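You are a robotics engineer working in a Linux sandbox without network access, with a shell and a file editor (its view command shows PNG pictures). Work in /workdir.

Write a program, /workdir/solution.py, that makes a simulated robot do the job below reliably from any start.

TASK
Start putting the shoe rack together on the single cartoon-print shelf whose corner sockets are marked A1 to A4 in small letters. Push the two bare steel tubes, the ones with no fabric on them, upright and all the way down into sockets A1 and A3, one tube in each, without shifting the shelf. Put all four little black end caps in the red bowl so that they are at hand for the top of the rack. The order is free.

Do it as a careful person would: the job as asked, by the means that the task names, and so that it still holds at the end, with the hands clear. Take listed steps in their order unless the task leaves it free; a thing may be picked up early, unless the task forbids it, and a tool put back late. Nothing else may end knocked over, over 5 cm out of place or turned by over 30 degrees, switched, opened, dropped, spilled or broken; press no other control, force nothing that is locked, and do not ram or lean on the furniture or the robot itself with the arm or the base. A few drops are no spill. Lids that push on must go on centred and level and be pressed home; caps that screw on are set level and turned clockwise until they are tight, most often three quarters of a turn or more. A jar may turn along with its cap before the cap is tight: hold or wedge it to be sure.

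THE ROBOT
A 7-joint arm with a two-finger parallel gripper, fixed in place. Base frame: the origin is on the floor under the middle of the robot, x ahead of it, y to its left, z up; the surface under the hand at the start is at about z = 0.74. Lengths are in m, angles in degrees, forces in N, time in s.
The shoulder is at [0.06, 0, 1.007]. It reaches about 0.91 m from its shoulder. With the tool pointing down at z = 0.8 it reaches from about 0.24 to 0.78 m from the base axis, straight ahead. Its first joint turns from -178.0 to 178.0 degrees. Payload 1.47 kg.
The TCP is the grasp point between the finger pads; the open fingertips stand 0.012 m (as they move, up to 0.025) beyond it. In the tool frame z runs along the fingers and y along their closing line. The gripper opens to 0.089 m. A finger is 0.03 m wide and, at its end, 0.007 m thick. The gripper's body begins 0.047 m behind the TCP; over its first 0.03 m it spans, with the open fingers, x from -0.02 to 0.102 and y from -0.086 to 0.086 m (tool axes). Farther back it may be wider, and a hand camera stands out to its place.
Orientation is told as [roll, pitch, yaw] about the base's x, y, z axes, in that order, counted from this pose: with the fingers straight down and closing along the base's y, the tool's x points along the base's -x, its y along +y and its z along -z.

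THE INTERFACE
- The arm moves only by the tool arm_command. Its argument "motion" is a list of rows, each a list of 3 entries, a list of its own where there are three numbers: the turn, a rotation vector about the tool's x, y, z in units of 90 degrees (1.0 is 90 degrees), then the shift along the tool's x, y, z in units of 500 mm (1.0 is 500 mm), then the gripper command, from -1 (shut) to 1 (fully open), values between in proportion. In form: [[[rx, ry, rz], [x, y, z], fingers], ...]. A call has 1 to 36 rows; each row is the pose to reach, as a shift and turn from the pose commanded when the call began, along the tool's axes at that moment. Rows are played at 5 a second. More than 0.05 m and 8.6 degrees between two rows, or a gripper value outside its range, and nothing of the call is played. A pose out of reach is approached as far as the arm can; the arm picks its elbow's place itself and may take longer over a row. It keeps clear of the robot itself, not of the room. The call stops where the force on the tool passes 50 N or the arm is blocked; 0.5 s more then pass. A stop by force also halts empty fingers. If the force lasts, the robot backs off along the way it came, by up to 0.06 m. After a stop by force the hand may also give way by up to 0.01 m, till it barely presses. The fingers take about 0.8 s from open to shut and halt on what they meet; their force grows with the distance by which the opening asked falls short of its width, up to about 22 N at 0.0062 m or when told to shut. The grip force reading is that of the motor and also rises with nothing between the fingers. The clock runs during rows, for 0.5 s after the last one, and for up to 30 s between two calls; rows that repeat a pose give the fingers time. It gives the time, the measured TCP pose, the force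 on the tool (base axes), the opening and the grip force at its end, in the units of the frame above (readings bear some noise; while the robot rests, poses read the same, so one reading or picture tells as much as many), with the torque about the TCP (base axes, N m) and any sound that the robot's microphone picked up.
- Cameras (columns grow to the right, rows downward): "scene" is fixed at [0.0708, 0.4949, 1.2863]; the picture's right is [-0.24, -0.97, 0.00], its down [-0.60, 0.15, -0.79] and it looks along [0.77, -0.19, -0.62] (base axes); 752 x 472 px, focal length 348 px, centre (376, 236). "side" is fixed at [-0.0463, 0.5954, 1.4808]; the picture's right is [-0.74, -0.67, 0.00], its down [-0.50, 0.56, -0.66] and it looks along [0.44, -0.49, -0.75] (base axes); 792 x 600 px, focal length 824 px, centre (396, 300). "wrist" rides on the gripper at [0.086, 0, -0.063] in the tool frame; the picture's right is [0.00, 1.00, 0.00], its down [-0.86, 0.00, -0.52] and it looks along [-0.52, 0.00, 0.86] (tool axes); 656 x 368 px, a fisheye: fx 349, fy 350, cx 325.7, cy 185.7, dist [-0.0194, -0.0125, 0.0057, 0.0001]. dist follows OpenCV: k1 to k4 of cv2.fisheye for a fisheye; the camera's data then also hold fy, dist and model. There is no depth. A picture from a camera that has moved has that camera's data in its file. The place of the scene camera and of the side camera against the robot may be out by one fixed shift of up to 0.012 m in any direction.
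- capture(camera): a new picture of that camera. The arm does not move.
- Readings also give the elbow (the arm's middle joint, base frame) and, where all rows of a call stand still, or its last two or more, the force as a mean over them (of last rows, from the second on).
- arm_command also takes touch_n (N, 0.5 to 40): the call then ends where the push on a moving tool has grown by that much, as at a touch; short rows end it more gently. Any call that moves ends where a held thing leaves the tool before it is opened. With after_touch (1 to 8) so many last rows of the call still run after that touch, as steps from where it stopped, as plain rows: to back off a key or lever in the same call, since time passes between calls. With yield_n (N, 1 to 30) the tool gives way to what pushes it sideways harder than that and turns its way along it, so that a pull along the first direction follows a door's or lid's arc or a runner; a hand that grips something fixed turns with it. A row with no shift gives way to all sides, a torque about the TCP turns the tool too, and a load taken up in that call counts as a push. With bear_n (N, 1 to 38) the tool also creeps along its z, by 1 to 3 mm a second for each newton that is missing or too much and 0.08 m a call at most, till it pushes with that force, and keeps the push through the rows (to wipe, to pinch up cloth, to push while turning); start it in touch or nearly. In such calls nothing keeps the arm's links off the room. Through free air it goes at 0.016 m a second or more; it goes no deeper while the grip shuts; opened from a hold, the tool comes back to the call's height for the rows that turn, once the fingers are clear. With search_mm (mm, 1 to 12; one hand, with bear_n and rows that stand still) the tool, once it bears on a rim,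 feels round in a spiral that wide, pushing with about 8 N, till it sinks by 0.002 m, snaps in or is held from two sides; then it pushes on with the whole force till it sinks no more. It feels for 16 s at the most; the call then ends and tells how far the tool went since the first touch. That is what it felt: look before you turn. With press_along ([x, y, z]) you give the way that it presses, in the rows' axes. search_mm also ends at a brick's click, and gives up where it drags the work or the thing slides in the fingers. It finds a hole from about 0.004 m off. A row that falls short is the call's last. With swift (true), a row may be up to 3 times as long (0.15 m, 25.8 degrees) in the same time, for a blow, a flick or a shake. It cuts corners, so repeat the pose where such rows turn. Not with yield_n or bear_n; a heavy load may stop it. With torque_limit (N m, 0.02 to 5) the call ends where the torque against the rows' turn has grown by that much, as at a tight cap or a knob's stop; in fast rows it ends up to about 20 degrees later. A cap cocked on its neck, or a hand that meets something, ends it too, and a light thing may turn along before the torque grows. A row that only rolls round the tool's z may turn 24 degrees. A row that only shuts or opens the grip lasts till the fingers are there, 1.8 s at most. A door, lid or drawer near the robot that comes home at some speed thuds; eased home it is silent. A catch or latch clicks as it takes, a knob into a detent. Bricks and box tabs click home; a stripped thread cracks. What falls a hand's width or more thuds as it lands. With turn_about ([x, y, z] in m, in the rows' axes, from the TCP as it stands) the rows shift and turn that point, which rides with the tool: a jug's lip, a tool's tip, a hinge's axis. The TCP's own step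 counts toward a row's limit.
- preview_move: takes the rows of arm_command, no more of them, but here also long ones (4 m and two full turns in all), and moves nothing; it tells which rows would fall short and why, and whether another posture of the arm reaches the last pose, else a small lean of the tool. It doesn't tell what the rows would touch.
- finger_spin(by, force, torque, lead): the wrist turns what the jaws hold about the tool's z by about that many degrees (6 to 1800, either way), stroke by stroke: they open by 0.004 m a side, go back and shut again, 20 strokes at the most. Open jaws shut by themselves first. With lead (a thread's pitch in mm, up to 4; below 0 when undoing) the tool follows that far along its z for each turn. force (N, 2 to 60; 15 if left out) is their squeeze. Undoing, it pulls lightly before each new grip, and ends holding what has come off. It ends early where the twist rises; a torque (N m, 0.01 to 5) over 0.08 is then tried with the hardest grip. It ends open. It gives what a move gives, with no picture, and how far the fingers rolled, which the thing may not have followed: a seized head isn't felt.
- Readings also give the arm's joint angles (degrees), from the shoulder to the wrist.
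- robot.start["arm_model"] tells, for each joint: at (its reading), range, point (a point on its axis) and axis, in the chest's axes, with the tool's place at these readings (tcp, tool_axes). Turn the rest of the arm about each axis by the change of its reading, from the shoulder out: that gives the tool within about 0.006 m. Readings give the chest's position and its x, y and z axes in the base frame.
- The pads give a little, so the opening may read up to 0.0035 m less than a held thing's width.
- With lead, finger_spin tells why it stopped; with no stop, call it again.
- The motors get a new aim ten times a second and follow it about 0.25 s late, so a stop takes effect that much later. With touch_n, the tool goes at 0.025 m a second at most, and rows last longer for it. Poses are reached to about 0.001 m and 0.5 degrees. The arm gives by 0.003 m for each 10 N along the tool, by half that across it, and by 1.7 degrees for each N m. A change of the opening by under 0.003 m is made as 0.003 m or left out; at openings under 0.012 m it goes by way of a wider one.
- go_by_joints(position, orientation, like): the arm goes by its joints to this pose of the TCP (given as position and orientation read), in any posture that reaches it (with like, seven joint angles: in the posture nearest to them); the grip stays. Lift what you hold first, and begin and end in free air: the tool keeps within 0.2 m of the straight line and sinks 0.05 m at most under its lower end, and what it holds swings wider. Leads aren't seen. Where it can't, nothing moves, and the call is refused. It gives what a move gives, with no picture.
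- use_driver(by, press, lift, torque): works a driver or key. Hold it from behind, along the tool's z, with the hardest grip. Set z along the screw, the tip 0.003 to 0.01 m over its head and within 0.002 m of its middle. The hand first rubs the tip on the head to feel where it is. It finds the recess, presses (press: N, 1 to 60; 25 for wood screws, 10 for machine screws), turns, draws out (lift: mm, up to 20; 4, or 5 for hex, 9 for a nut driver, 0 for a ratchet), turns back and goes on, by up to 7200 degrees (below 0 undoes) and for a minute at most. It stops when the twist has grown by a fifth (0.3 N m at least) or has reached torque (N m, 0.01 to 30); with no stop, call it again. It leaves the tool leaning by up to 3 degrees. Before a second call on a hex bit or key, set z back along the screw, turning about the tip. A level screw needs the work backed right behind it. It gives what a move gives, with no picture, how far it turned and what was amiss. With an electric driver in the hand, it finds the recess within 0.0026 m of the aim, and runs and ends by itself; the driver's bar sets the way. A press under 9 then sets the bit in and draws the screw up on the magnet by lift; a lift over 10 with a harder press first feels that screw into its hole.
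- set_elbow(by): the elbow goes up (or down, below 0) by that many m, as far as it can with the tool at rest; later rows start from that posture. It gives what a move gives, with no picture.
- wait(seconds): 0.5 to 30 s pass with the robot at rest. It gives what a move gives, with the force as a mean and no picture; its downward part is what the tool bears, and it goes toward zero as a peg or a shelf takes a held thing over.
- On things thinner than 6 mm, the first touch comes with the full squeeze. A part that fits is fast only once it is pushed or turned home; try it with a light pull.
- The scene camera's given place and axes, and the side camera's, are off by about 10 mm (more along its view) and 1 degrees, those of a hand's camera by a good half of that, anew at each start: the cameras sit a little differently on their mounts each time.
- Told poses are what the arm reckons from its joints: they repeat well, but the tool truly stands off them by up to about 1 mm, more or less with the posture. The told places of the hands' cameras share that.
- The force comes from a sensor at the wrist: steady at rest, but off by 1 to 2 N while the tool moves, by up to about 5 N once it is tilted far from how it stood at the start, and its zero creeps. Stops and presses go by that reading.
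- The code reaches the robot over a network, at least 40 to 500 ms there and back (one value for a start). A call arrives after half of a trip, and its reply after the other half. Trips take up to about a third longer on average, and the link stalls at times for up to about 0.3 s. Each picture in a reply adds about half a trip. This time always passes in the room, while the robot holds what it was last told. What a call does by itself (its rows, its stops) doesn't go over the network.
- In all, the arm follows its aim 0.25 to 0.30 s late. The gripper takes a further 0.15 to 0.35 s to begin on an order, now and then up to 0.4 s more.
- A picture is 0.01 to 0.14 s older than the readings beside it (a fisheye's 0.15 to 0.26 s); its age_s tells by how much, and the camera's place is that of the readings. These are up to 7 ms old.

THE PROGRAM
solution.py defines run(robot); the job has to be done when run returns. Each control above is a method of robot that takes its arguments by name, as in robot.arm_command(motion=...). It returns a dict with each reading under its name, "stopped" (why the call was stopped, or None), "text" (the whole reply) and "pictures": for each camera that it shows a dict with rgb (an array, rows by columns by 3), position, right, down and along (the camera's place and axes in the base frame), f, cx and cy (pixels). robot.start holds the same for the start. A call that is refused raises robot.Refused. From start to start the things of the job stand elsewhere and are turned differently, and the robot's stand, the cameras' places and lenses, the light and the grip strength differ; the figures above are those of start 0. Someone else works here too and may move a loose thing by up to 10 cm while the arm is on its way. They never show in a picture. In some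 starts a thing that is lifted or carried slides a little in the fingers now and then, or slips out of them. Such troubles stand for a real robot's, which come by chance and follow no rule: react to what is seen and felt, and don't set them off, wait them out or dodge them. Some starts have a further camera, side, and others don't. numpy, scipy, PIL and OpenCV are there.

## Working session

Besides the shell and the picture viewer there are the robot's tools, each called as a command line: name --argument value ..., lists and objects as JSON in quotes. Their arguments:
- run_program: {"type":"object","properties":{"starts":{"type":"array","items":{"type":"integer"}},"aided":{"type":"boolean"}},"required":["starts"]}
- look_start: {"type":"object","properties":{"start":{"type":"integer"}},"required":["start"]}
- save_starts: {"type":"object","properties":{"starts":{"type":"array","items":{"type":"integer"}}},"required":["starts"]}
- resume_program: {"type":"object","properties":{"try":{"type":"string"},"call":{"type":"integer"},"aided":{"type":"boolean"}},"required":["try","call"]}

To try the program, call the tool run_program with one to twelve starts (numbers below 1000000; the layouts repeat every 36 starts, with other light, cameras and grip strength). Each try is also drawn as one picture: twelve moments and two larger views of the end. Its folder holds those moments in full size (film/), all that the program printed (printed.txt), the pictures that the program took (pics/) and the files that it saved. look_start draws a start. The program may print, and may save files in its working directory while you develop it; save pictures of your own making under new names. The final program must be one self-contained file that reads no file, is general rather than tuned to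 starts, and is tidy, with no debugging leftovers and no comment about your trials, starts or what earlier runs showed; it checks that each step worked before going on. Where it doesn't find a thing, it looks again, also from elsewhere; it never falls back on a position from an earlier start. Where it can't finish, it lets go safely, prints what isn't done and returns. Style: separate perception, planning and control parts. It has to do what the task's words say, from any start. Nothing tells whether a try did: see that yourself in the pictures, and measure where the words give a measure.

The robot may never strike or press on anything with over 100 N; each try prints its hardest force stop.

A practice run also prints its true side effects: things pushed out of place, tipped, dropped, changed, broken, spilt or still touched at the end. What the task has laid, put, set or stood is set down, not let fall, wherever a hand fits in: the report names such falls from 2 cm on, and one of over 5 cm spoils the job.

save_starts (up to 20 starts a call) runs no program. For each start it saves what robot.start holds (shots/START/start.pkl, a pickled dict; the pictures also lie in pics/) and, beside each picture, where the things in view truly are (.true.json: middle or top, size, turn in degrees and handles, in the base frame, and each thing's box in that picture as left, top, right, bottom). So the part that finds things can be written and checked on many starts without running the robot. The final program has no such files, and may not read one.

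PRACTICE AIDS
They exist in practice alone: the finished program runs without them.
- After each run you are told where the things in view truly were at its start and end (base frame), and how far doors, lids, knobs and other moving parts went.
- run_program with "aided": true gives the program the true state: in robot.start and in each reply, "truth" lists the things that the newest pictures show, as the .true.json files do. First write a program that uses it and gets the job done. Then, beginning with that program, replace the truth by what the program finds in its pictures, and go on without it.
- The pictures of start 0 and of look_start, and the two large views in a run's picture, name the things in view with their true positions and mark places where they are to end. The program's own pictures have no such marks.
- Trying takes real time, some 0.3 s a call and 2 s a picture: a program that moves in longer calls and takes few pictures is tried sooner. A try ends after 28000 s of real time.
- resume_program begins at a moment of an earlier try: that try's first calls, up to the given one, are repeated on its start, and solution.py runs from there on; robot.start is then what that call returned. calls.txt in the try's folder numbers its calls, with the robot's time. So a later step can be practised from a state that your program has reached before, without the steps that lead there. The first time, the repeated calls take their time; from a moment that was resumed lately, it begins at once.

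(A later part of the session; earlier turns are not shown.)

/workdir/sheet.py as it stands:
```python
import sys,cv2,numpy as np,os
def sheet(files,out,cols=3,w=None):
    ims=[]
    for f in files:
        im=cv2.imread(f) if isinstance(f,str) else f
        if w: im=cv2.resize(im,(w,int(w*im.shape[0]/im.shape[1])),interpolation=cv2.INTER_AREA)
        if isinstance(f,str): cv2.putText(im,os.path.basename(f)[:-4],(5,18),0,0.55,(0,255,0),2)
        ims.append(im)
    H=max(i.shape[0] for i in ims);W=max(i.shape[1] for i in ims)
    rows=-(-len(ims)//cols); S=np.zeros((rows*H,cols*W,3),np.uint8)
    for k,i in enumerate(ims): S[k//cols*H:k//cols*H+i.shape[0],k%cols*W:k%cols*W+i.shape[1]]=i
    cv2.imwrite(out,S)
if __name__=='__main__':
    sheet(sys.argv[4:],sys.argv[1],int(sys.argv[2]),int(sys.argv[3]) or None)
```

```bash
cd /workdir; cat src/b3_close.py src/c_planning.py
```

```text
def locate_cap(view, cap):
    """The cap that shows at about the place of a given one, or None."""
    seen = [found for found in find_caps(Chart([view], cap.p, (0.06, 0.06), 0.001))
            if found.score > 0.35 and gap(found.p, cap.p) < 0.025]
    return min(seen, key=lambda found: gap(found.p, cap.p), default=None)


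def locate_tube(view, tube, yaw):
    """The tube that shows at about the place of a given one, by its end on the camera's side, or None."""
    length, width = 0.11, 2 * TUBE_RADIUS + 0.0005

    def judge(mean):
        flanks = [mean(0, length, 0.005, length / 2, k * 0.008) for k in (-1, 1)]
        end = mean(0, 0.015, width, 0.0075) - mean(0, 0.015, width, -0.0075)
        return mean(0, length, width, length / 2) - np.mean(flanks, 0) + 0.4 * end

    near = tube.p - heading(yaw) * TUBE_LENGTH / 2
    chart = Chart([view], near, (0.15, 0.045), 0.0007, yaw)
    score, yaws = chart.best_turn([chart.draw(View.roughness)], np.arange(-8, 8.1, 0.5), judge)
    for best, end, cell in chart.peaks(score * (np.linalg.norm(chart.places - near, axis=2) < 0.025), 0.5, 0.05):
        return Tube(end + heading(yaws[cell]) * (TUBE_LENGTH / 2 + 0.002), yaws[cell], best)
    return None


def locate_bowl(view, near):
    """The middle of the bowl's rim if it shows within a hand's breadth or so of a place, or None."""
    found = find_bowl(Chart([view], near, (0.2, 0.2), 0.0015))
    return found[0][1] if found and found[0][0] > 0.25 else None


def caps_in_bowl(view, bowl):
    """The places of the black spots on the bowl's floor."""
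    level = bowl - (BOWL_HEIGHT - BOWL_FLOOR - CAP_HEIGHT / 2) * UP
    chart = Chart([view], level, (0.055, 0.055), 0.0007)
    red, green = (chart.draw(lambda view: view.colours()[..., k]) for k in (0, 1))
    dark = chart.seen * ramp(green / (red + 0.01), 0.4, 0.58) * (1 - ramp(green, 0.5, 0.7))
    score = chart.ring(dark, 0.0, 0.0045) + 0.3 * chart.ring(dark, 0.0045, 0.009)
    score *= np.linalg.norm(chart.places - level, axis=2) < BOWL_FLOOR_RADIUS + 0.002
    places = []
    while score.max() > 0.9:
        places.append(chart.places[np.unravel_index(score.argmax(), score.shape)])
        score *= np.linalg.norm(chart.places - places[-1], axis=2) > 0.013
    return places


def locate_socket(view, near, reach):
    """The best thin bright ring with a darker inside within reach of a place, as (score, middle)."""
    chart = Chart([view], near, (reach + 0.01, reach + 0.01), 0.0003)
    light = np.log(chart.draw(View.brightness) + 0.1)
    inside, rim, outside = (chart.around(light, BORE_RADIUS + d, 32) for d in (-0.0008, 0.0008, 0.0025))
    votes = 0.65 * np.tanh((rim - inside) / 0.15) + 0.35 * np.tanh((rim - outside) / 0.15)
    score = (votes * chart.around(chart.seen, BORE_RADIUS, 32)).mean(0)
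    score *= np.linalg.norm(chart.places - near, axis=2) < reach
    cell = np.unravel_index(score.argmax(), score.shape)
    return float(score[cell]), chart.places[cell]


def lettering(text, step, blur):
    """A picture of a mark at its true size, dark on light."""
    paper = np.full((round(0.009 / step), round(0.014 / step)), 255, np.uint8)
    for letter in text:
        points = np.reshape(STROKES[letter], (-1, 2)) * [0.001, -0.001] / step + np.array(paper.shape[::-1]) / 2
        cv2.polylines(paper, [np.round(16 * points).astype(np.int32)], False, 0, round(0.001 / step), cv2.LINE_AA, 4)
    return cv2.GaussianBlur(paper / np.float32(255), (0, 0), blur / step)


def read_mark(view, socket):
    """The mark on the side bar next to a socket, either way up, or "" if none is legible."""
    step = 0.00025
    middle = socket.p + MARK_OFFSET * heading(socket.inward)
    patch = Chart([view], middle, (0.011, 0.008), step, socket.inward).draw(View.brightness)
    blur = 0.9 * np.linalg.norm(middle - view.eye) / view.lens[0, 0]
    scores = {mark: max(cv2.matchTemplate(side, lettering(mark, step, blur), cv2.TM_CCOEFF_NORMED).max()
                        for side in (patch, patch[::-1, ::-1])) for mark in ("A1", "A2", "A3", "A4")}
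    note(scores)
    mark = max(scores, key=scores.get)
    return mark if scores[mark] > 0.8 else ""


def sight_tip(views, tip):
    """The ray (origin and direction, tool frame) to the middle of a held tube's end, and its score.

    The end's outline stands still in the views while all that lies behind it moves.
    """
    view = views[-1]
    direction, side = unit(tip - TUBE_GRIP), np.array([0.0, 1.0, 0.0])
    front = np.cross(side, direction)
    angles = np.radians(np.linspace(-70, 70, 21))[:, None]
    arc = tip + TUBE_RADIUS * (np.cos(angles) * front + np.sin(angles) * side)
    flanks = [tip + k * TUBE_RADIUS * side - np.linspace(0.001, 0.02, 20)[:, None] * direction for k in (-1, 1)]
    shifts = np.dstack(np.meshgrid(np.arange(-12, 12.1, 0.5), np.arange(-30, 30.1, 0.25))).reshape(-1, 2)
    evidence = np.zeros((len(views), len(shifts)))
    for row, other in zip(evidence, views):
        colours = np.log(other.colours(0.7) + 0.15)
        for line, weight in zip([arc, *flanks], (0.6, 0.2, 0.2)):
            pixels = view.project(view.from_tool(line))
            normals = unit(np.gradient(pixels, axis=0))[:, ::-1] * [1, -1]
            near, far = (cv2.remap(colours, (shifts[:, None] + pixels + k * normals).astype(np.float32), None,
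                                   cv2.INTER_LINEAR) for k in (-1, 1))
            change = np.linalg.norm(near - far, axis=2)
            row += weight * (change / (change + 0.15)).mean(1)
    score = (evidence.mean(0) + evidence.min(0)) / 2
    pixel = view.project(view.from_tool(tip)) + shifts[score.argmax()]
    return view.to_tool(view.eye), view.rays(pixel) @ view.hand_R, float(score.max())


def point_at_level(origin, ray, view, z):
    """The point of a ray of the tool frame that was at the level z when a view was taken."""
    return origin + ray * (z - view.from_tool(origin)[2]) / (view.hand_R @ ray)[2]

# ------------------------------------------------------------------------------------------------
# Planning
# ------------------------------------------------------------------------------------------------

class Kinematics:
    """The arm's joints, solved for many poses at once."""

    REST = np.radians([0.0, 15.0, 0.0, 110.0, 0.0, 60.0, 0.0])
    PULL = np.array([0.0, 0.0, 1.0, 0.0, 0.35, 0.0, 0.0])

    def __init__(self, start):
        model = start["arm_model"]
        origin, chest = np.array(start["chest position"]), np.array(start["chest axes"])
        self.zero = np.radians(model["at"])
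        self.low, self.high = np.radians(model["range"]).T
        self.points = origin + np.array(model["point"]) @ chest
        self.axes = unit(np.array(model["axis"]) @ chest)
        self.tcp = origin + np.array(model["tcp"]) @ chest
        self.tool = (np.array(model["tool_axes"]) @ chest).T
        self.shoulder = self.points[1]

    def azimuth(self, p):
        return bearing(p - self.shoulder)

    def place(self, azimuth, radius, z):
        return at_height(self.shoulder + radius * heading(azimuth), z)

    def forward(self, q):
        n = len(q)
        R, t = np.tile(np.eye(3), (n, 1, 1)), np.zeros((n, 3))
        points, axes = np.empty((n, 7, 3)), np.empty((n, 7, 3))
        for j in range(7):
            points[:, j], axes[:, j] = R @ self.points[j] + t, R @ self.axes[j]
            R = R @ Rotation.from_rotvec(np.outer(q[:, j] - self.zero[j], self.axes[j])).as_matrix()
            t = points[:, j] - R @ self.points[j]
        return R @ self.tcp + t, R @ self.tool, points, axes

    def seed(self, poses):
        """Plain elbow-up postures to start the search from."""
        q = np.tile(self.REST, (len(poses), 1))
        for row, pose in zip(q, poses):
            azimuth = self.azimuth(pose.p)
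            row[0], row[6] = np.radians([azimuth, wrap(azimuth - pose.yaw - 180.0)])
        return q

    def solve(self, goal_p, goal_R, q):
        """Joint angles (radians) for the goals, searched from q, and which goals are reached."""
        for step in range(60):
            p, R, points, axes = self.forward(q)
            turn = Rotation.from_matrix(goal_R @ R.transpose(0, 2, 1)).as_rotvec()
            error = np.hstack([goal_p - p, 0.25 * turn])
            J = np.concatenate([np.cross(axes, p[:, None] - points), 0.25 * axes], 2)
            inverse = J @ np.linalg.inv(J.transpose(0, 2, 1) @ J + 1e-4 * np.eye(6))
            pull = self.PULL * (self.REST - q)
            pull[:, 6] = 6.0 * (np.clip(q[:, 6], -2.7, 2.7) - q[:, 6])
            pull *= 0.25 if step < 50 else 0.0
            rest = error - np.einsum("nji,nj->ni", J, pull)
            dq = pull + np.einsum("nij,nj->ni", inverse, rest)
            q = q + dq * np.minimum(1.0, 0.25 / (np.abs(dq).max(1, keepdims=True) + 1e-9))
        inside = np.all((q > self.low + 0.03) & (q < self.high - 0.03), 1)
        return q, inside & (np.linalg.norm(error, axis=1) < 0.001)

    def postures(self, poses):
        return self.solve(np.array([s.p for s in poses]), np.array([s.R for s in poses]), self.seed(poses))

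    @staticmethod
    def strain(q):
        """How near the postures come to a joint's stop, full stretch or a straight wrist."""
        d = np.degrees(q)
        over = [np.abs(d[:, 6]) - 150, 45 - d[:, 3], d[:, 3] - 155, 25 - d[:, 5],
                d[:, 5] - 135, np.abs(d[:, 4]) - 80, np.abs(d[:, 2]) - 45]
        return np.sum(np.maximum(0.0, np.array(over) / 15.0) ** 2, 0)


def hand_balls(opening, held=None):
    """Balls (x, y, z, radius) that cover the hand and what it holds, in the tool frame."""
    balls = [(0.085, 0, -0.07, 0.026), (0.06, 0, -0.1, 0.018), (-0.045, 0, -0.12, 0.026),
             (0, 0, -0.19, 0.045), (0, 0, -0.25, 0.055)]
    for side in (-1, 1):
        y = side * opening / 2
        balls += [(x, y + side * 0.0035, z, 0.0045)
                  for x in (-0.012, -0.004, 0.004, 0.012) for z in (0.022, 0.014, 0.007)]
        balls += [(x, y + side * 0.007, z, 0.009) for x in (-0.008, 0.008) for z in (0, -0.012, -0.024)]
        balls += [(0, y + side * 0.014, -0.04, 0.018), (0, y + side * 0.035, -0.065, 0.018),
                  (0, side * 0.025, -0.115, 0.042), (0, side * 0.02, -0.15, 0.042)]
    balls = np.array(balls, float)
    return balls if held is None else np.vstack([balls, held])


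def tube_balls(tip):
    points = tip - np.outer(np.linspace(0.004, TUBE_LENGTH - 0.004, 15), unit(tip - TUBE_GRIP))
    return np.column_stack([points, np.full(len(points), 0.007)])


CAP_BALL = np.array([[0.0, 0.0, FINGER_REACH, 0.011]])


def shelf_corners(middle, inward):
    """Where a shelf's sockets are, the near ones first."""
    return [Socket(middle + (side * SHELF_LENGTH * heading(inward + 90) - SHELF_WIDTH * heading(inward + turn)) / 2,
                   inward + turn) for turn in (0, 180) for side in (-1, 1)]


def kit_blocks(world):
    """The shelf, and the ground to either side of it where the other parts of the kit lie.

    Till the shelf is known, these may lie anywhere.
    """
    if world.shelf is None:
        return [Block(np.zeros(3), world.table, world.table + CLUTTER_HEIGHT, 2.0)]
    (middle, yaw), z = world.shelf, world.table
    inward, along = heading(yaw), heading(yaw + 90)
    blocks = [Block(middle, z, z + POST_HEIGHT, 0.0, (SHELF_WIDTH / 2 - 0.008, SHELF_LENGTH / 2), yaw)]
    for side in (-1, 1):
        bar = middle + side * along * SHELF_LENGTH / 2
        blocks += [Block(bar, z, z + POST_HEIGHT, POST_RADIUS, (SHELF_WIDTH / 2, 0), yaw),
                   Block(bar + side * along * 0.25 + inward * 0.206, z, z + CLUTTER_HEIGHT, 0.0, (0.3, 0.2), yaw)]
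    return blocks


def bowl_blocks(world):
    """The bowl as three steps that widen upward."""
    if world.bowl is None:
        return []
    levels = np.linspace(world.table, world.table + BOWL_HEIGHT, 4)
    return [Block(world.bowl, *step) for step in zip(levels, levels[1:], np.linspace(0.054, BOWL_RADIUS + 0.002, 3))]


def blocks_of(world, but=None):
    """All that stands on the table, but for the one thing that the hand is to work on."""
    z = world.table
    blocks = [Block(c.p, z, z + CAP_HEIGHT, CAP_RADIUS) for c in world.caps if c is not but]
    blocks += [Block(t.p, z, z + 2 * TUBE_RADIUS, TUBE_RADIUS, (TUBE_LENGTH / 2 - 0.003, 0), t.yaw)
               for t in world.tubes if t is not but]
    if world.bowl is not but:
        blocks += bowl_blocks(world)
    blocks += [Block(s.p, z, s.p[2] - BORE_DEPTH + TUBE_LENGTH, 0.012)
               for s in world.sockets.values() if s.filled]
    return blocks + kit_blocks(world)


class Planner:
    """Chooses grasps, looks and ways that the arm can reach and that keep clear of things."""

    def __init__(self, kinematics, world):
        self.kin, self.world = kinematics, world

    def clearance(self, q, balls, but=None, working=False):
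        """The room round hand and wrist in each posture.

        At work the fingers may be at the table; on its way the hand keeps above loose things,
        for these may have been moved.
        """
        p, R, points, axes = self.kin.forward(q)
        hand = p[:, None] + np.einsum("nij,kj->nki", R, balls[:, :3])
        forearm = np.stack([points[:, 5] - d * axes[:, 4] for d in (0.0, 0.08, 0.16)], 1)
        centres = np.concatenate([hand, forearm], 1)
        radii = np.concatenate([balls[:, 3], np.full(3, 0.06)])
        room = centres[..., 2] - self.world.table
        room = np.where(radii < 0.015, np.inf, room) if working else room - (BOWL_HEIGHT - 0.01)
        for block in blocks_of(self.world, but):
            room = np.minimum(room, block.distance(centres))
        return (room - radii).min(1)

    def rank(self, options, costs, balls, but=None, wanted=0.015, least=-0.002, now=None):
        """Orders options (equally long lists of poses) by clearance, strain and their own costs."""
        q, reached = self.kin.postures([s for option in options for s in option])
        shape = (len(options), -1)
        room = self.clearance(q, balls, but, working=True).reshape(shape).min(1)
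        strain = np.where(reached, self.kin.strain(q), np.inf).reshape(shape).max(1)
        total = np.array(costs) + strain + 12.0 * np.maximum(0.0, 1.0 - room / wanted) ** 2
        if now is not None:
            total += 0.15 * np.abs(q[:, 6].reshape(shape)[:, 0] - now[6])
        return [(options[k], total[k]) for k in np.argsort(total)
                if np.isfinite(total[k]) and room[k] > least]

    def looks(self, place, height, now, yaw=None):
        """Poses from which the camera sees a place from about straight above, the best first."""
        options, costs = [], []
        for lean in (0, 15):
            for turn in range(0, 360, 20):
                eye = place + height * (UP + np.tan(np.radians(lean)) * unit(at_height(self.kin.shoulder - place, 0)))
                options.append([Pose.placing(CAMERA, eye, turn, LOOK_PITCH)])
                costs.append(lean / 10 + (0 if yaw is None else abs(wrap(turn - yaw)) / 60))
        return [option[0] for option, _ in self.rank(options, costs, hand_balls(FULL_OPENING),
                                                     wanted=0.04, least=0.02, now=now)]

    def peeks(self, place, side, now):
        """Poses from which the camera sees a place slantwise from one side, the best first."""
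        options, costs = [], []
        for height in (0.18, 0.24, 0.3):
            eye = place + height * (UP + 0.7 * heading(side))
            for turn, pitch in ((180, 0.0), (90, LOOK_PITCH), (-90, LOOK_PITCH)):
                options.append([Pose.placing(CAMERA, eye, side + turn, pitch)])
                costs.append(10 * height)
        return [option[0] for option, _ in self.rank(options, costs, hand_balls(FULL_OPENING),
                                                     wanted=0.04, least=0.02, now=now)]

    def bowl_yaw(self, now):
        """The hand's yaw for work in the bowl; quarter turns keep the caps in a square."""
        low = self.world.bowl - (BOWL_HEIGHT - BOWL_FLOOR - FINGER_REACH - FLANGE_HEIGHT) * UP
        yaws = np.arange(0, 360, 15)
        options = [[Pose(low, yaw), Pose(low + 0.06 * UP, yaw)] for yaw in yaws]
        ranked = self.rank(options, 2.0 * (yaws % 90 > 0), hand_balls(0.03), self.world.bowl,
                           wanted=0.04, least=0.005, now=now)
        if not ranked:
            raise Trouble("there is no room for the hand at the bowl")
        return ranked[0][0][0].yaw

    def bowl_spots(self, taken, yaw, width):
        """Places on the bowl's floor with room for the fingers, the outer and roomier ones first."""
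        half = np.array([FINGER_HALF_WIDTH, width / 2 + 0.011])
        axes = np.array([heading(yaw), heading(yaw + 90)])
        steps = np.arange(-0.024, 0.025, 0.002)
        spots = np.array([(x, y) for x in steps for y in steps])
        room = BOWL_FLOOR_RADIUS + 0.006 - np.linalg.norm(np.abs(spots) + half, axis=1)
        for place in taken:
            apart = np.abs(spots - axes @ (place - self.world.bowl)) - half
            room = np.minimum(room, np.linalg.norm(np.maximum(apart, 0), axis=1)
                              + np.minimum(apart.max(1), 0) - STEM_RADIUS)
        merit = np.minimum(room, 0.004) + 0.1 * np.abs(spots).min(1)
        chosen = []
        for spot in spots[np.argsort(-merit)]:
            if all(np.linalg.norm(spot - other) > 0.015 for other in chosen):
                chosen.append(spot)
        return [self.world.bowl + spot @ axes for spot in chosen]

    def bowl_slide(self, lack):
        """The short, clear shift of the bowl that does most to lessen lack(its middle), a length."""
        bowl = self.world.bowl
        ways = np.array([length * heading(angle) for length in np.arange(0.0, 0.061, 0.005)
                         for angle in range(0, 360, 10)])
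        costs = np.array([max(lack(bowl + way), 0.0) + 0.1 * np.linalg.norm(way) for way in ways])
        for block in blocks_of(self.world, bowl):
            room = block.distance(at_height(bowl, block.bottom) + ways)
            costs[room < min(room[0], BOWL_RADIUS + 0.004)] = np.inf
        if costs.min() > costs[0] - 0.003:
            raise Trouble("there is no room to slide the bowl")
        return ways[costs.argmin()]

    def cap_grasp(self, cap, now):
        """The grasp of a cap and the opening to come down with."""
        tips = self.world.table + FLANGE_HEIGHT + 0.0015
        for opening in (0.034, 0.026, 0.021):
            options, costs = [], []
            for pitch in (0, 20, -20, 35):
                edge = np.array([-0.6 * FINGER_HALF_WIDTH * np.sign(pitch), 0.0, FINGER_REACH])
                lift = 0.4 * FINGER_HALF_WIDTH * abs(np.sin(np.radians(pitch)))
                for yaw in range(0, 360, 10):
                    grasp = Pose.placing(edge, at_height(cap.p, tips + lift), yaw, pitch)
                    options.append([grasp, grasp.raised(0.02), grasp.raised(0.06)])
                    eye = grasp.raised(0.025).p + grasp.R @ CAMERA
                    hidden = bowl_blocks(self.world)[-1].sight_gap(cap.p, eye) < CAP_RADIUS
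                    costs.append(abs(pitch) / 10 + 20 * hidden)
            ranked = self.rank(options, costs, hand_balls(opening), cap, wanted=0.01, now=now)
            if ranked and (ranked[0][1] < 8 or opening < 0.025):
                return ranked[0][0][0], opening
        raise Trouble("there is no room for the fingers at the cap")

    def tube_grasps(self, tube):
        """Leaning grasps of a tube as (cost, pose, opening), the best first."""
        corner = np.array([-FINGER_HALF_WIDTH, 0.0, FINGER_REACH])
        found = []
        for opening, narrow in ((0.032, 0.0), (0.024, 1.0), (0.018, 3.0)):
            options, costs = [], []
            for yaw in (tube.yaw, tube.yaw + 180):
                for ahead in (0.09, 0.08, 0.1, 0.07, 0.11, 0.12):
                    place = tube.p + heading(yaw) * (ahead - TUBE_LENGTH / 2) - 0.0043 * UP
                    grasp = Pose.placing(corner, place, yaw, TUBE_PITCH)
                    options.append([grasp, grasp.raised(0.02), grasp.raised(0.07)])
                    costs.append(narrow + abs(ahead - 0.09) * 50)
            found += [(cost, option[0], opening) for option, cost
                      in self.rank(options, costs, hand_balls(opening), tube, wanted=0.008)]
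        return sorted(found, key=lambda f: f[0])

    def gauge_poses(self, socket, tip, yaw):
        """Poses that show a held tube's end against the print, and last one with it over the side bar."""
        pitch = upright_pitch(tip)
        ray = tool_axes([0.0, pitch, yaw]) @ (tip - CAMERA)
        inside = at_height(self.world.shelf[0] - socket.p, 0.0)
        places = [socket.p + share * inside + 0.02 * ray / ray[2] for share in (0.44, 0.37, 0.3)]
        places.append(socket.p + 0.035 * heading(socket.inward) + 0.015 * UP)
        return [Pose.placing(tip, place, yaw, pitch) for place in places]

    def stand_yaw(self, socket, tip, now):
        """The hand's yaw for standing a held tube in a socket."""
        options, costs = [], []
        for yaw in range(0, 360, 10):
            home = Pose.placing(tip, socket.p - BORE_DEPTH * UP, yaw, upright_pitch(tip))
            options.append([home, home.raised(0.05), home.shifted(-0.07 * home.R[:, 2]),
                            *self.gauge_poses(socket, tip, yaw)[::3]])
            costs.append((abs(wrap(yaw - socket.inward)) / 60) ** 2)
        ranked = self.rank(options, costs, hand_balls(0.034), wanted=0.025, least=0.005, now=now)
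        if not ranked:
            raise Trouble("there is no room for the hand at the socket")
        return ranked[0][0][0].yaw

    def press_pose(self, top):
        """The pose, as upright as the arm's reach allows, with the shut fingertips flat on a tube's top."""
        options, costs = [], []
        for pitch in (0, -10, -20, -30):
            face = np.array([0.0, 0.0, FINGER_REACH + TUBE_RADIUS * abs(np.sin(np.radians(pitch)))])
            for turn in (0, -20, 20, -40, 40):
                pose = Pose.placing(face, top, self.kin.azimuth(top) + turn, pitch)
                options.append([pose, pose.raised(0.04)])
                costs.append(abs(pitch) / 10 + abs(turn) / 40)
        q, reached = self.kin.postures([pose for option in options for pose in option])
        costs += np.where(reached, self.kin.strain(q), np.inf).reshape(-1, 2).max(1)
        if not np.isfinite(costs.min()):
            raise Trouble("the tube's top is out of reach")
        return options[costs.argmin()][0]

    def hops(self, now, final, goal, z, radius):
        """Postures that lead from one to another, at least at height z and at most at a radius."""
        here = self.kin.forward(now[None])[0][0]
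        ends = np.array([(self.kin.azimuth(p), min(gap(p, self.kin.shoulder), radius), max(p[2], z))
                         for p in (here, goal)])
        count = int(np.ceil(max(gap(here, goal) / 0.2, np.abs(final - now)[:6].max() / 0.7,
                                abs(final[6] - now[6]) / 1.6, 1e-3)))
        shares = np.linspace(0.0, 1.0, count + 1)[:, None]
        seeds = now + shares * (final - now)
        places = np.array([self.kin.place(*c) for c in ends[0] + shares * (ends[1] - ends[0])])
        q, reached = self.kin.solve(places, self.kin.forward(seeds)[1], seeds)
        used = np.ones(count + 1, bool)
        used[0], used[-1] = (np.linalg.norm(a - b) > 0.01 for a, b in ((places[0], here), (places[-1], goal)))
        return np.vstack([q[used], final]) if reached[used].all() else None

    def routes(self, now, goal, balls, but=None):
        """Yields clear ways to a pose as lists of postures, low and direct ones first."""
        (final,), (reached,) = self.kin.postures([goal])
        if not reached:
            return
        needed = min(0.02, self.clearance(np.array([now, final]), balls, but).min() - 0.003)
        for rise in (0.0, 0.11, 0.14, 0.18, 0.22, 0.27, 0.33):
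            for radius in (np.inf, 0.55, 0.45):
                hops = self.hops(now, final, goal.p, self.world.table + rise, radius)
                if hops is None:
                    continue
                path = np.vstack([np.linspace(a, b, 16) for a, b in zip([now, *hops], hops)])
                if self.clearance(path, balls, but).min() >= needed:
                    yield hops


def upright_pitch(tip):
    """The hand's pitch at which a held tube with this tip (tool frame) points straight down."""
    direction = tip - TUBE_GRIP
    return -float(np.degrees(np.arctan2(direction[0], direction[2])))
```

```bash
cd /workdir; cat src/d_control.py; cat devwrap.py; cat dev.py; cat ed.py
```

```text
# ------------------------------------------------------------------------------------------------
# Control
# ------------------------------------------------------------------------------------------------

class Arm:
    """Turns poses into the robot's rows and keeps the latest readings."""

    MAX_ROWS = 36

    def __init__(self, robot):
        self.robot = robot
        self.reading = robot.start
        self.aim_p, self.aim_R = self.p, self.R
        self.opening = self.width

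    @property
    def p(self):
        return np.array(self.reading["position"])

    @property
    def R(self):
        return tool_axes(self.reading["orientation"])

    @property
    def pose(self):
        _, pitch, yaw = self.reading["orientation"]
        return Pose(self.p, yaw, pitch)

    @property
    def width(self):
        return self.reading["gripper_width"]

    @property
    def force(self):
        return np.array(self.reading["contact_force"])

    @property
    def angles(self):
        return np.radians(self.reading["joint angles"])

    def rows(self, frames):
        fingers = float(np.clip(2 * self.opening / FULL_OPENING - 1, -1, 1))
        return [[(Rotation.from_matrix(self.aim_R.T @ R).as_rotvec(degrees=True) / 90).tolist(),
                 (self.aim_R.T @ (p - self.aim_p) / 0.5).tolist(), fingers] for p, R in frames]

    def play(self, frames, **options):
        """Goes through (position, axes) frames; gives the reason of a stop, or None."""
        for k in range(0, len(frames), self.MAX_ROWS):
            part = frames[k:k + self.MAX_ROWS]
            self.reading = self.robot.arm_command(motion=self.rows(part), **options)
            if self.reading["stopped"]:
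                self.aim_p, self.aim_R = self.p, self.R
                return self.reading["stopped"]
            self.aim_p, self.aim_R = part[-1]
        return None

    def line(self, p, R, step):
        turn = Rotation.from_matrix(R @ self.aim_R.T).as_rotvec()
        n = int(max(1, np.ceil(np.linalg.norm(p - self.aim_p) / step),
                    np.ceil(np.degrees(np.linalg.norm(turn)) / 5)))
        return [(self.aim_p + (p - self.aim_p) * s, Rotation.from_rotvec(turn * s).as_matrix() @ self.aim_R)
                for s in np.arange(1, n + 1) / n]

    def move(self, pose, step=0.02, **options):
        return self.play(self.line(pose.p, pose.R, step), **options)

    def shift(self, by, step=0.02, **options):
        return self.play(self.line(self.aim_p + by, self.aim_R, step), **options)

    def miss(self, pose):
        """How far the hand is from a pose: the distance and the angle."""
        return (float(np.linalg.norm(self.p - pose.p)),
                float(np.degrees(Rotation.from_matrix(self.R @ pose.R.T).magnitude())))

    def resync(self):
        """Takes the measured pose for the commanded one; only with nothing touched."""
        self.aim_p, self.aim_R = self.p, self.R

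    def hop(self, p, R, angles):
        """Goes to a pose by the joints, into the posture nearest to the given one."""
        orientation = Rotation.from_matrix(R @ TOOL_DOWN).as_euler("xyz", degrees=True)
        try:
            self.reading = self.robot.go_by_joints(position=p.tolist(), orientation=orientation.tolist(),
                                                   like=np.degrees(angles).tolist())
        except self.robot.Refused:
            return self.play(self.line(p, R, 0.02))
        self.aim_p, self.aim_R = (self.p, self.R) if self.reading["stopped"] else (p, R)
        return self.reading["stopped"]

    def settle(self, point, place, within=0.0004, tries=6):
        """Nudges the hand till a point of the tool frame stands level over a place."""
        for _ in range(tries):
            error = at_height(place - (self.p + self.R @ point), 0.0)
            if np.linalg.norm(error) < within:
                return
            self.shift(0.8 * error)

    def touch(self, by, force, step=0.002):
        """Feels along a shift; tells whether something was met."""
        return self.shift(by, step, touch_n=force) is not None

    def grip(self, opening):
        self.opening = opening
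        self.play([(self.aim_p, self.aim_R)] * (2 if opening == 0 else 4))

    def weigh(self):
        self.reading = self.robot.wait(seconds=0.5)
        return self.force

    def picture(self):
        """A picture of the hand's camera, taken once the arm has come to rest."""
        self.weigh()
        return self.robot.capture(camera="wrist")["pictures"]["wrist"]



# ---- development wrapper ----
import pickle,builtins,traceback,time as _time
np.set_printoptions(precision=1,suppress=True,linewidth=220)
LOG=open('log.txt','w'); DATA=[]; JOB=None
def _f(a):
    if isinstance(a,np.ndarray): return str(a*1e3 if np.abs(a).max()<1.5 else a)
    if isinstance(a,(float,np.floating)): return f'{a:.4f}'
    if isinstance(a,dict): return ' '.join(f'{k}:{v:.2f}' for k,v in a.items())
    return str(a)
def note(*a): builtins.print(f"[{JOB.arm.reading['time_s']:.0f} v{len(DATA)-1}]",*map(_f,a),file=LOG,flush=True)
def print(*a): note('PRINT',*a); builtins.print(*[str(x)[:70] for x in a])
def _picture(self):
    self.weigh(); r=self.robot.capture(camera='wrist')
    import inspect; tag=inspect.stack()[2].function
    if tag=='look_down_at': tag=inspect.stack()[3].function
    DATA.append(dict(tag=tag,pic=r['pictures']['wrist'],truth=r.get('truth'),reading={k:v for k,v in self.reading.items() if k not in('pictures','truth','text','arm_model')},extra={},sweep=JOB.surveys))
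    return r['pictures']['wrist']
Arm.picture=_picture
def _spy(name,show):
    f=globals()[name]
    def g(*a,**k):
        r=f(*a,**k)
        if DATA: DATA[-1]['extra'].setdefault(name,[]).append([[x for x in a if isinstance(x,(np.ndarray,float,int))],r if isinstance(r,(np.ndarray,tuple,str)) else None])
        note(name,*show(r,*a)); return r
    globals()[name]=g
def _tt(name,p):
    T=[t for t in DATA[-1]['truth'] or [] if name in t['name']]
    if not T or p is None: return ''
    t=min(T,key=lambda t:gap(t.get('centre',t.get('top')),p)); return np.array(p)[:2]-t.get('centre',t.get('top'))[:2]
_spy('locate_cap',lambda r,v,c:(None,) if r is None else (r.p-c.p,'err',_tt('end cap',r.p)))
_spy('locate_tube',lambda r,v,t,y:(None,) if r is None else (r.p-t.p,wrap(r.yaw-y),'err',_tt('short steel',r.p)))
_spy('locate_bowl',lambda r,v,n:(None,) if r is None else (r-n,'err',_tt('bowl',r)))
_spy('caps_in_bowl',lambda r,v,b:(len(r),np.array([(p-b)[:2] for p in r]).ravel() if r else ''))
_spy('locate_socket',lambda r,v,n,*a:(r[0],r[1]-n,'err',_tt('socket',r[1])))
_spy('read_mark',lambda r,*a:(r,))
_spy('camera_offset',lambda r,*a:(r,))
_spy('sight_tip',lambda r,V,t,*a:(r[2],V[-1].project(V[-1].from_tool(r[0]+.15*r[1])),V[-1].project(V[-1].from_tool(t))))
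def _truetip(v):
    T=[t for t in DATA[-1]['truth'] or [] if 'short' in t['name']]
    if not T: return ''
    t=min(T,key=lambda t:gap(t['centre'],v.hand_p)); c=v.to_tool(np.array(t['centre'])); return f"true c {c*1e3} tilt {t['tilt']} foot {t['foot_top_z'][0]}"
_spy('point_at_level',lambda r,o,d,v,z:(r,upright_pitch(r),'c',r-.0825*unit(r-TUBE_GRIP),_truetip(v)))
_touch=Arm.touch
def _t(self,by,force,step=.002):
    z=self.p[2]; r=_touch(self,by,force,step); note('touch',round(force,1),r,'from',z,'to',self.p[2],'F',self.force.tolist(),'w',self.width); return r
Arm.touch=_t
_lk=Job.likeliest
def _l(self,found,count,sure):
    allk=_lk(self,found,99,sure); r=[t for k,t in enumerate(allk) if k<count or t.score>sure]
    note('likeliest',count,[(round(float(t.score),2),(t.p[:2]*1e3).round().astype(int).tolist()) for t in allk[:count+2]]); return r
Job.likeliest=_l
class _Robot:
    def __init__(s,r): s._r=r; s.start=r.start; s.Refused=r.Refused; s.last={}; s.n=0; s.see(r.start,'start')
    def see(s,reply,call):
        T=reply.get('truth') or []
        if 'position' in reply: s.rd=reply
        reply=s.rd
        for t in T:
            if not any(k in t['name'] for k in ('end cap','short','bowl','-marked')): continue
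            k=t.get('id',t['name']); p=np.array(t.get('centre',t.get('top'))); key=t['name']
            old=s.last.setdefault(key,[]); d=[np.linalg.norm(p-o) for o in old]
            held=np.linalg.norm(p-np.array(reply['position']))<.06 and reply['gripper_width']<.022
            if (not d or min(d)>.002) and not held:
                if JOB and not (len(old)<{'end':4,'sho':2}.get(key[:3],1)): note('MOVED',key[:9],p,f'call {s.n}',call,np.array(reply['position']))
                old.append(p)
    def __getattr__(s,name):
        f=getattr(s._r,name)
        def g(**k):
            r=f(**k); s.n+=1; s.see(r,name)
            if r.get('stopped') and 'touch_n' not in k: note('STOP',f'call {s.n}',name,r['stopped'][:60],np.array(r['position']),r['contact_force'],r['gripper_width'],r.get('sound',r.get('sounds','')))
            return r
        return g
def run(robot):
    global JOB
    robot=_Robot(robot)
    JOB=Job(robot); t0=_time.process_time()
    try: JOB.work()
    except Exception: note(traceback.format_exc()); builtins.print('CRASH')
    note('cpu',_time.process_time()-t0)
    pickle.dump(dict(data=DATA,start={k:v for k,v in robot.start.items() if k!='pictures'}),open('data.pkl','wb'))
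import pickle,glob,numpy as np,cv2,os
from sheet import sheet
np.set_printoptions(precision=1,suppress=True,linewidth=200)
def load(pat='runs/01[1-9]_start*/data.pkl'):
    return {int(f.split('start')[1].split('/')[0]):pickle.load(open(f,'rb')) for f in sorted(glob.glob(pat))}
def bgr(d): return np.ascontiguousarray(d['pic']['rgb'][...,::-1])
def build():
    g={}
    exec(''.join(open(f).read() for f in sorted(glob.glob('/workdir/src/[ab]*.py'))),g); return g
def views(S,G):
    V=[]; cal=G['Calibration']()
    for d in S['data']:
        r=d['reading']; v=G['View'](d['pic'],np.array(r['position']),G['tool_axes'](r['orientation']),r['gripper_width'],cal); v.tag=d['tag']; v.extra=d['extra']; v.truth=d.get('truth'); V.append(v)
    SV=[v for v in V if v.tag=='survey']
    cal.table_colour=G['table_colour'](SV); cal.offset=G['camera_offset'](SV)
    return V
def truth(S,name): return [t for t in S['things'] if name in t['name']]
def u8(a): return np.ascontiguousarray(np.clip(a,0,255).astype(np.uint8)[...,::-1]) if a.ndim==3 else cv2.cvtColor(np.clip(a,0,255).astype(np.uint8),cv2.COLOR_GRAY2BGR)
def run_views(path,G):
    S=pickle.load(open(path+'/data.pkl','rb')); V=[]; cal=G['Calibration']()
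    for d in S['data']:
        r=d['reading']; v=G['View'](d['pic'],np.array(r['position']),G['tool_axes'](r['orientation']),r['gripper_width'],cal); v.tag=d['tag']; v.extra=d['extra']; v.truth=d.get('truth'); v.sweep=d['sweep']; v.reading=r; V.append(v)
    SV=[v for v in V if v.tag=='sweep' and v.sweep==1]
    cal.table_colour=G['table_colour'](SV); cal.offset=G['camera_offset'](SV)
    return V
def show(V,idx,out='view/a.png',cols=2,crop=None,scale=1):
    ims=[]
    for i in idx:
        im=np.ascontiguousarray(V[i].raw[...,::-1])
        if crop: im=im[crop[1]:crop[3],crop[0]:crop[2]]
        im=cv2.resize(im,None,fx=scale,fy=scale,interpolation=cv2.INTER_CUBIC); cv2.putText(im,str(i),(5,18),0,.55,(0,255,0),2); ims.append(im)
    sheet(ims,out,cols)
def sub(f,a,b,n=1):
    f='src/'+f; s=open(f).read(); assert a in s,(f,a); open(f,'w').write(s.replace(a,b,n))
def between(f,a,b,new):
    f='src/'+f; s=open(f).read(); i=s.index(a); j=s.index(b,i); open(f,'w').write(s[:i]+new+s[j:])
```

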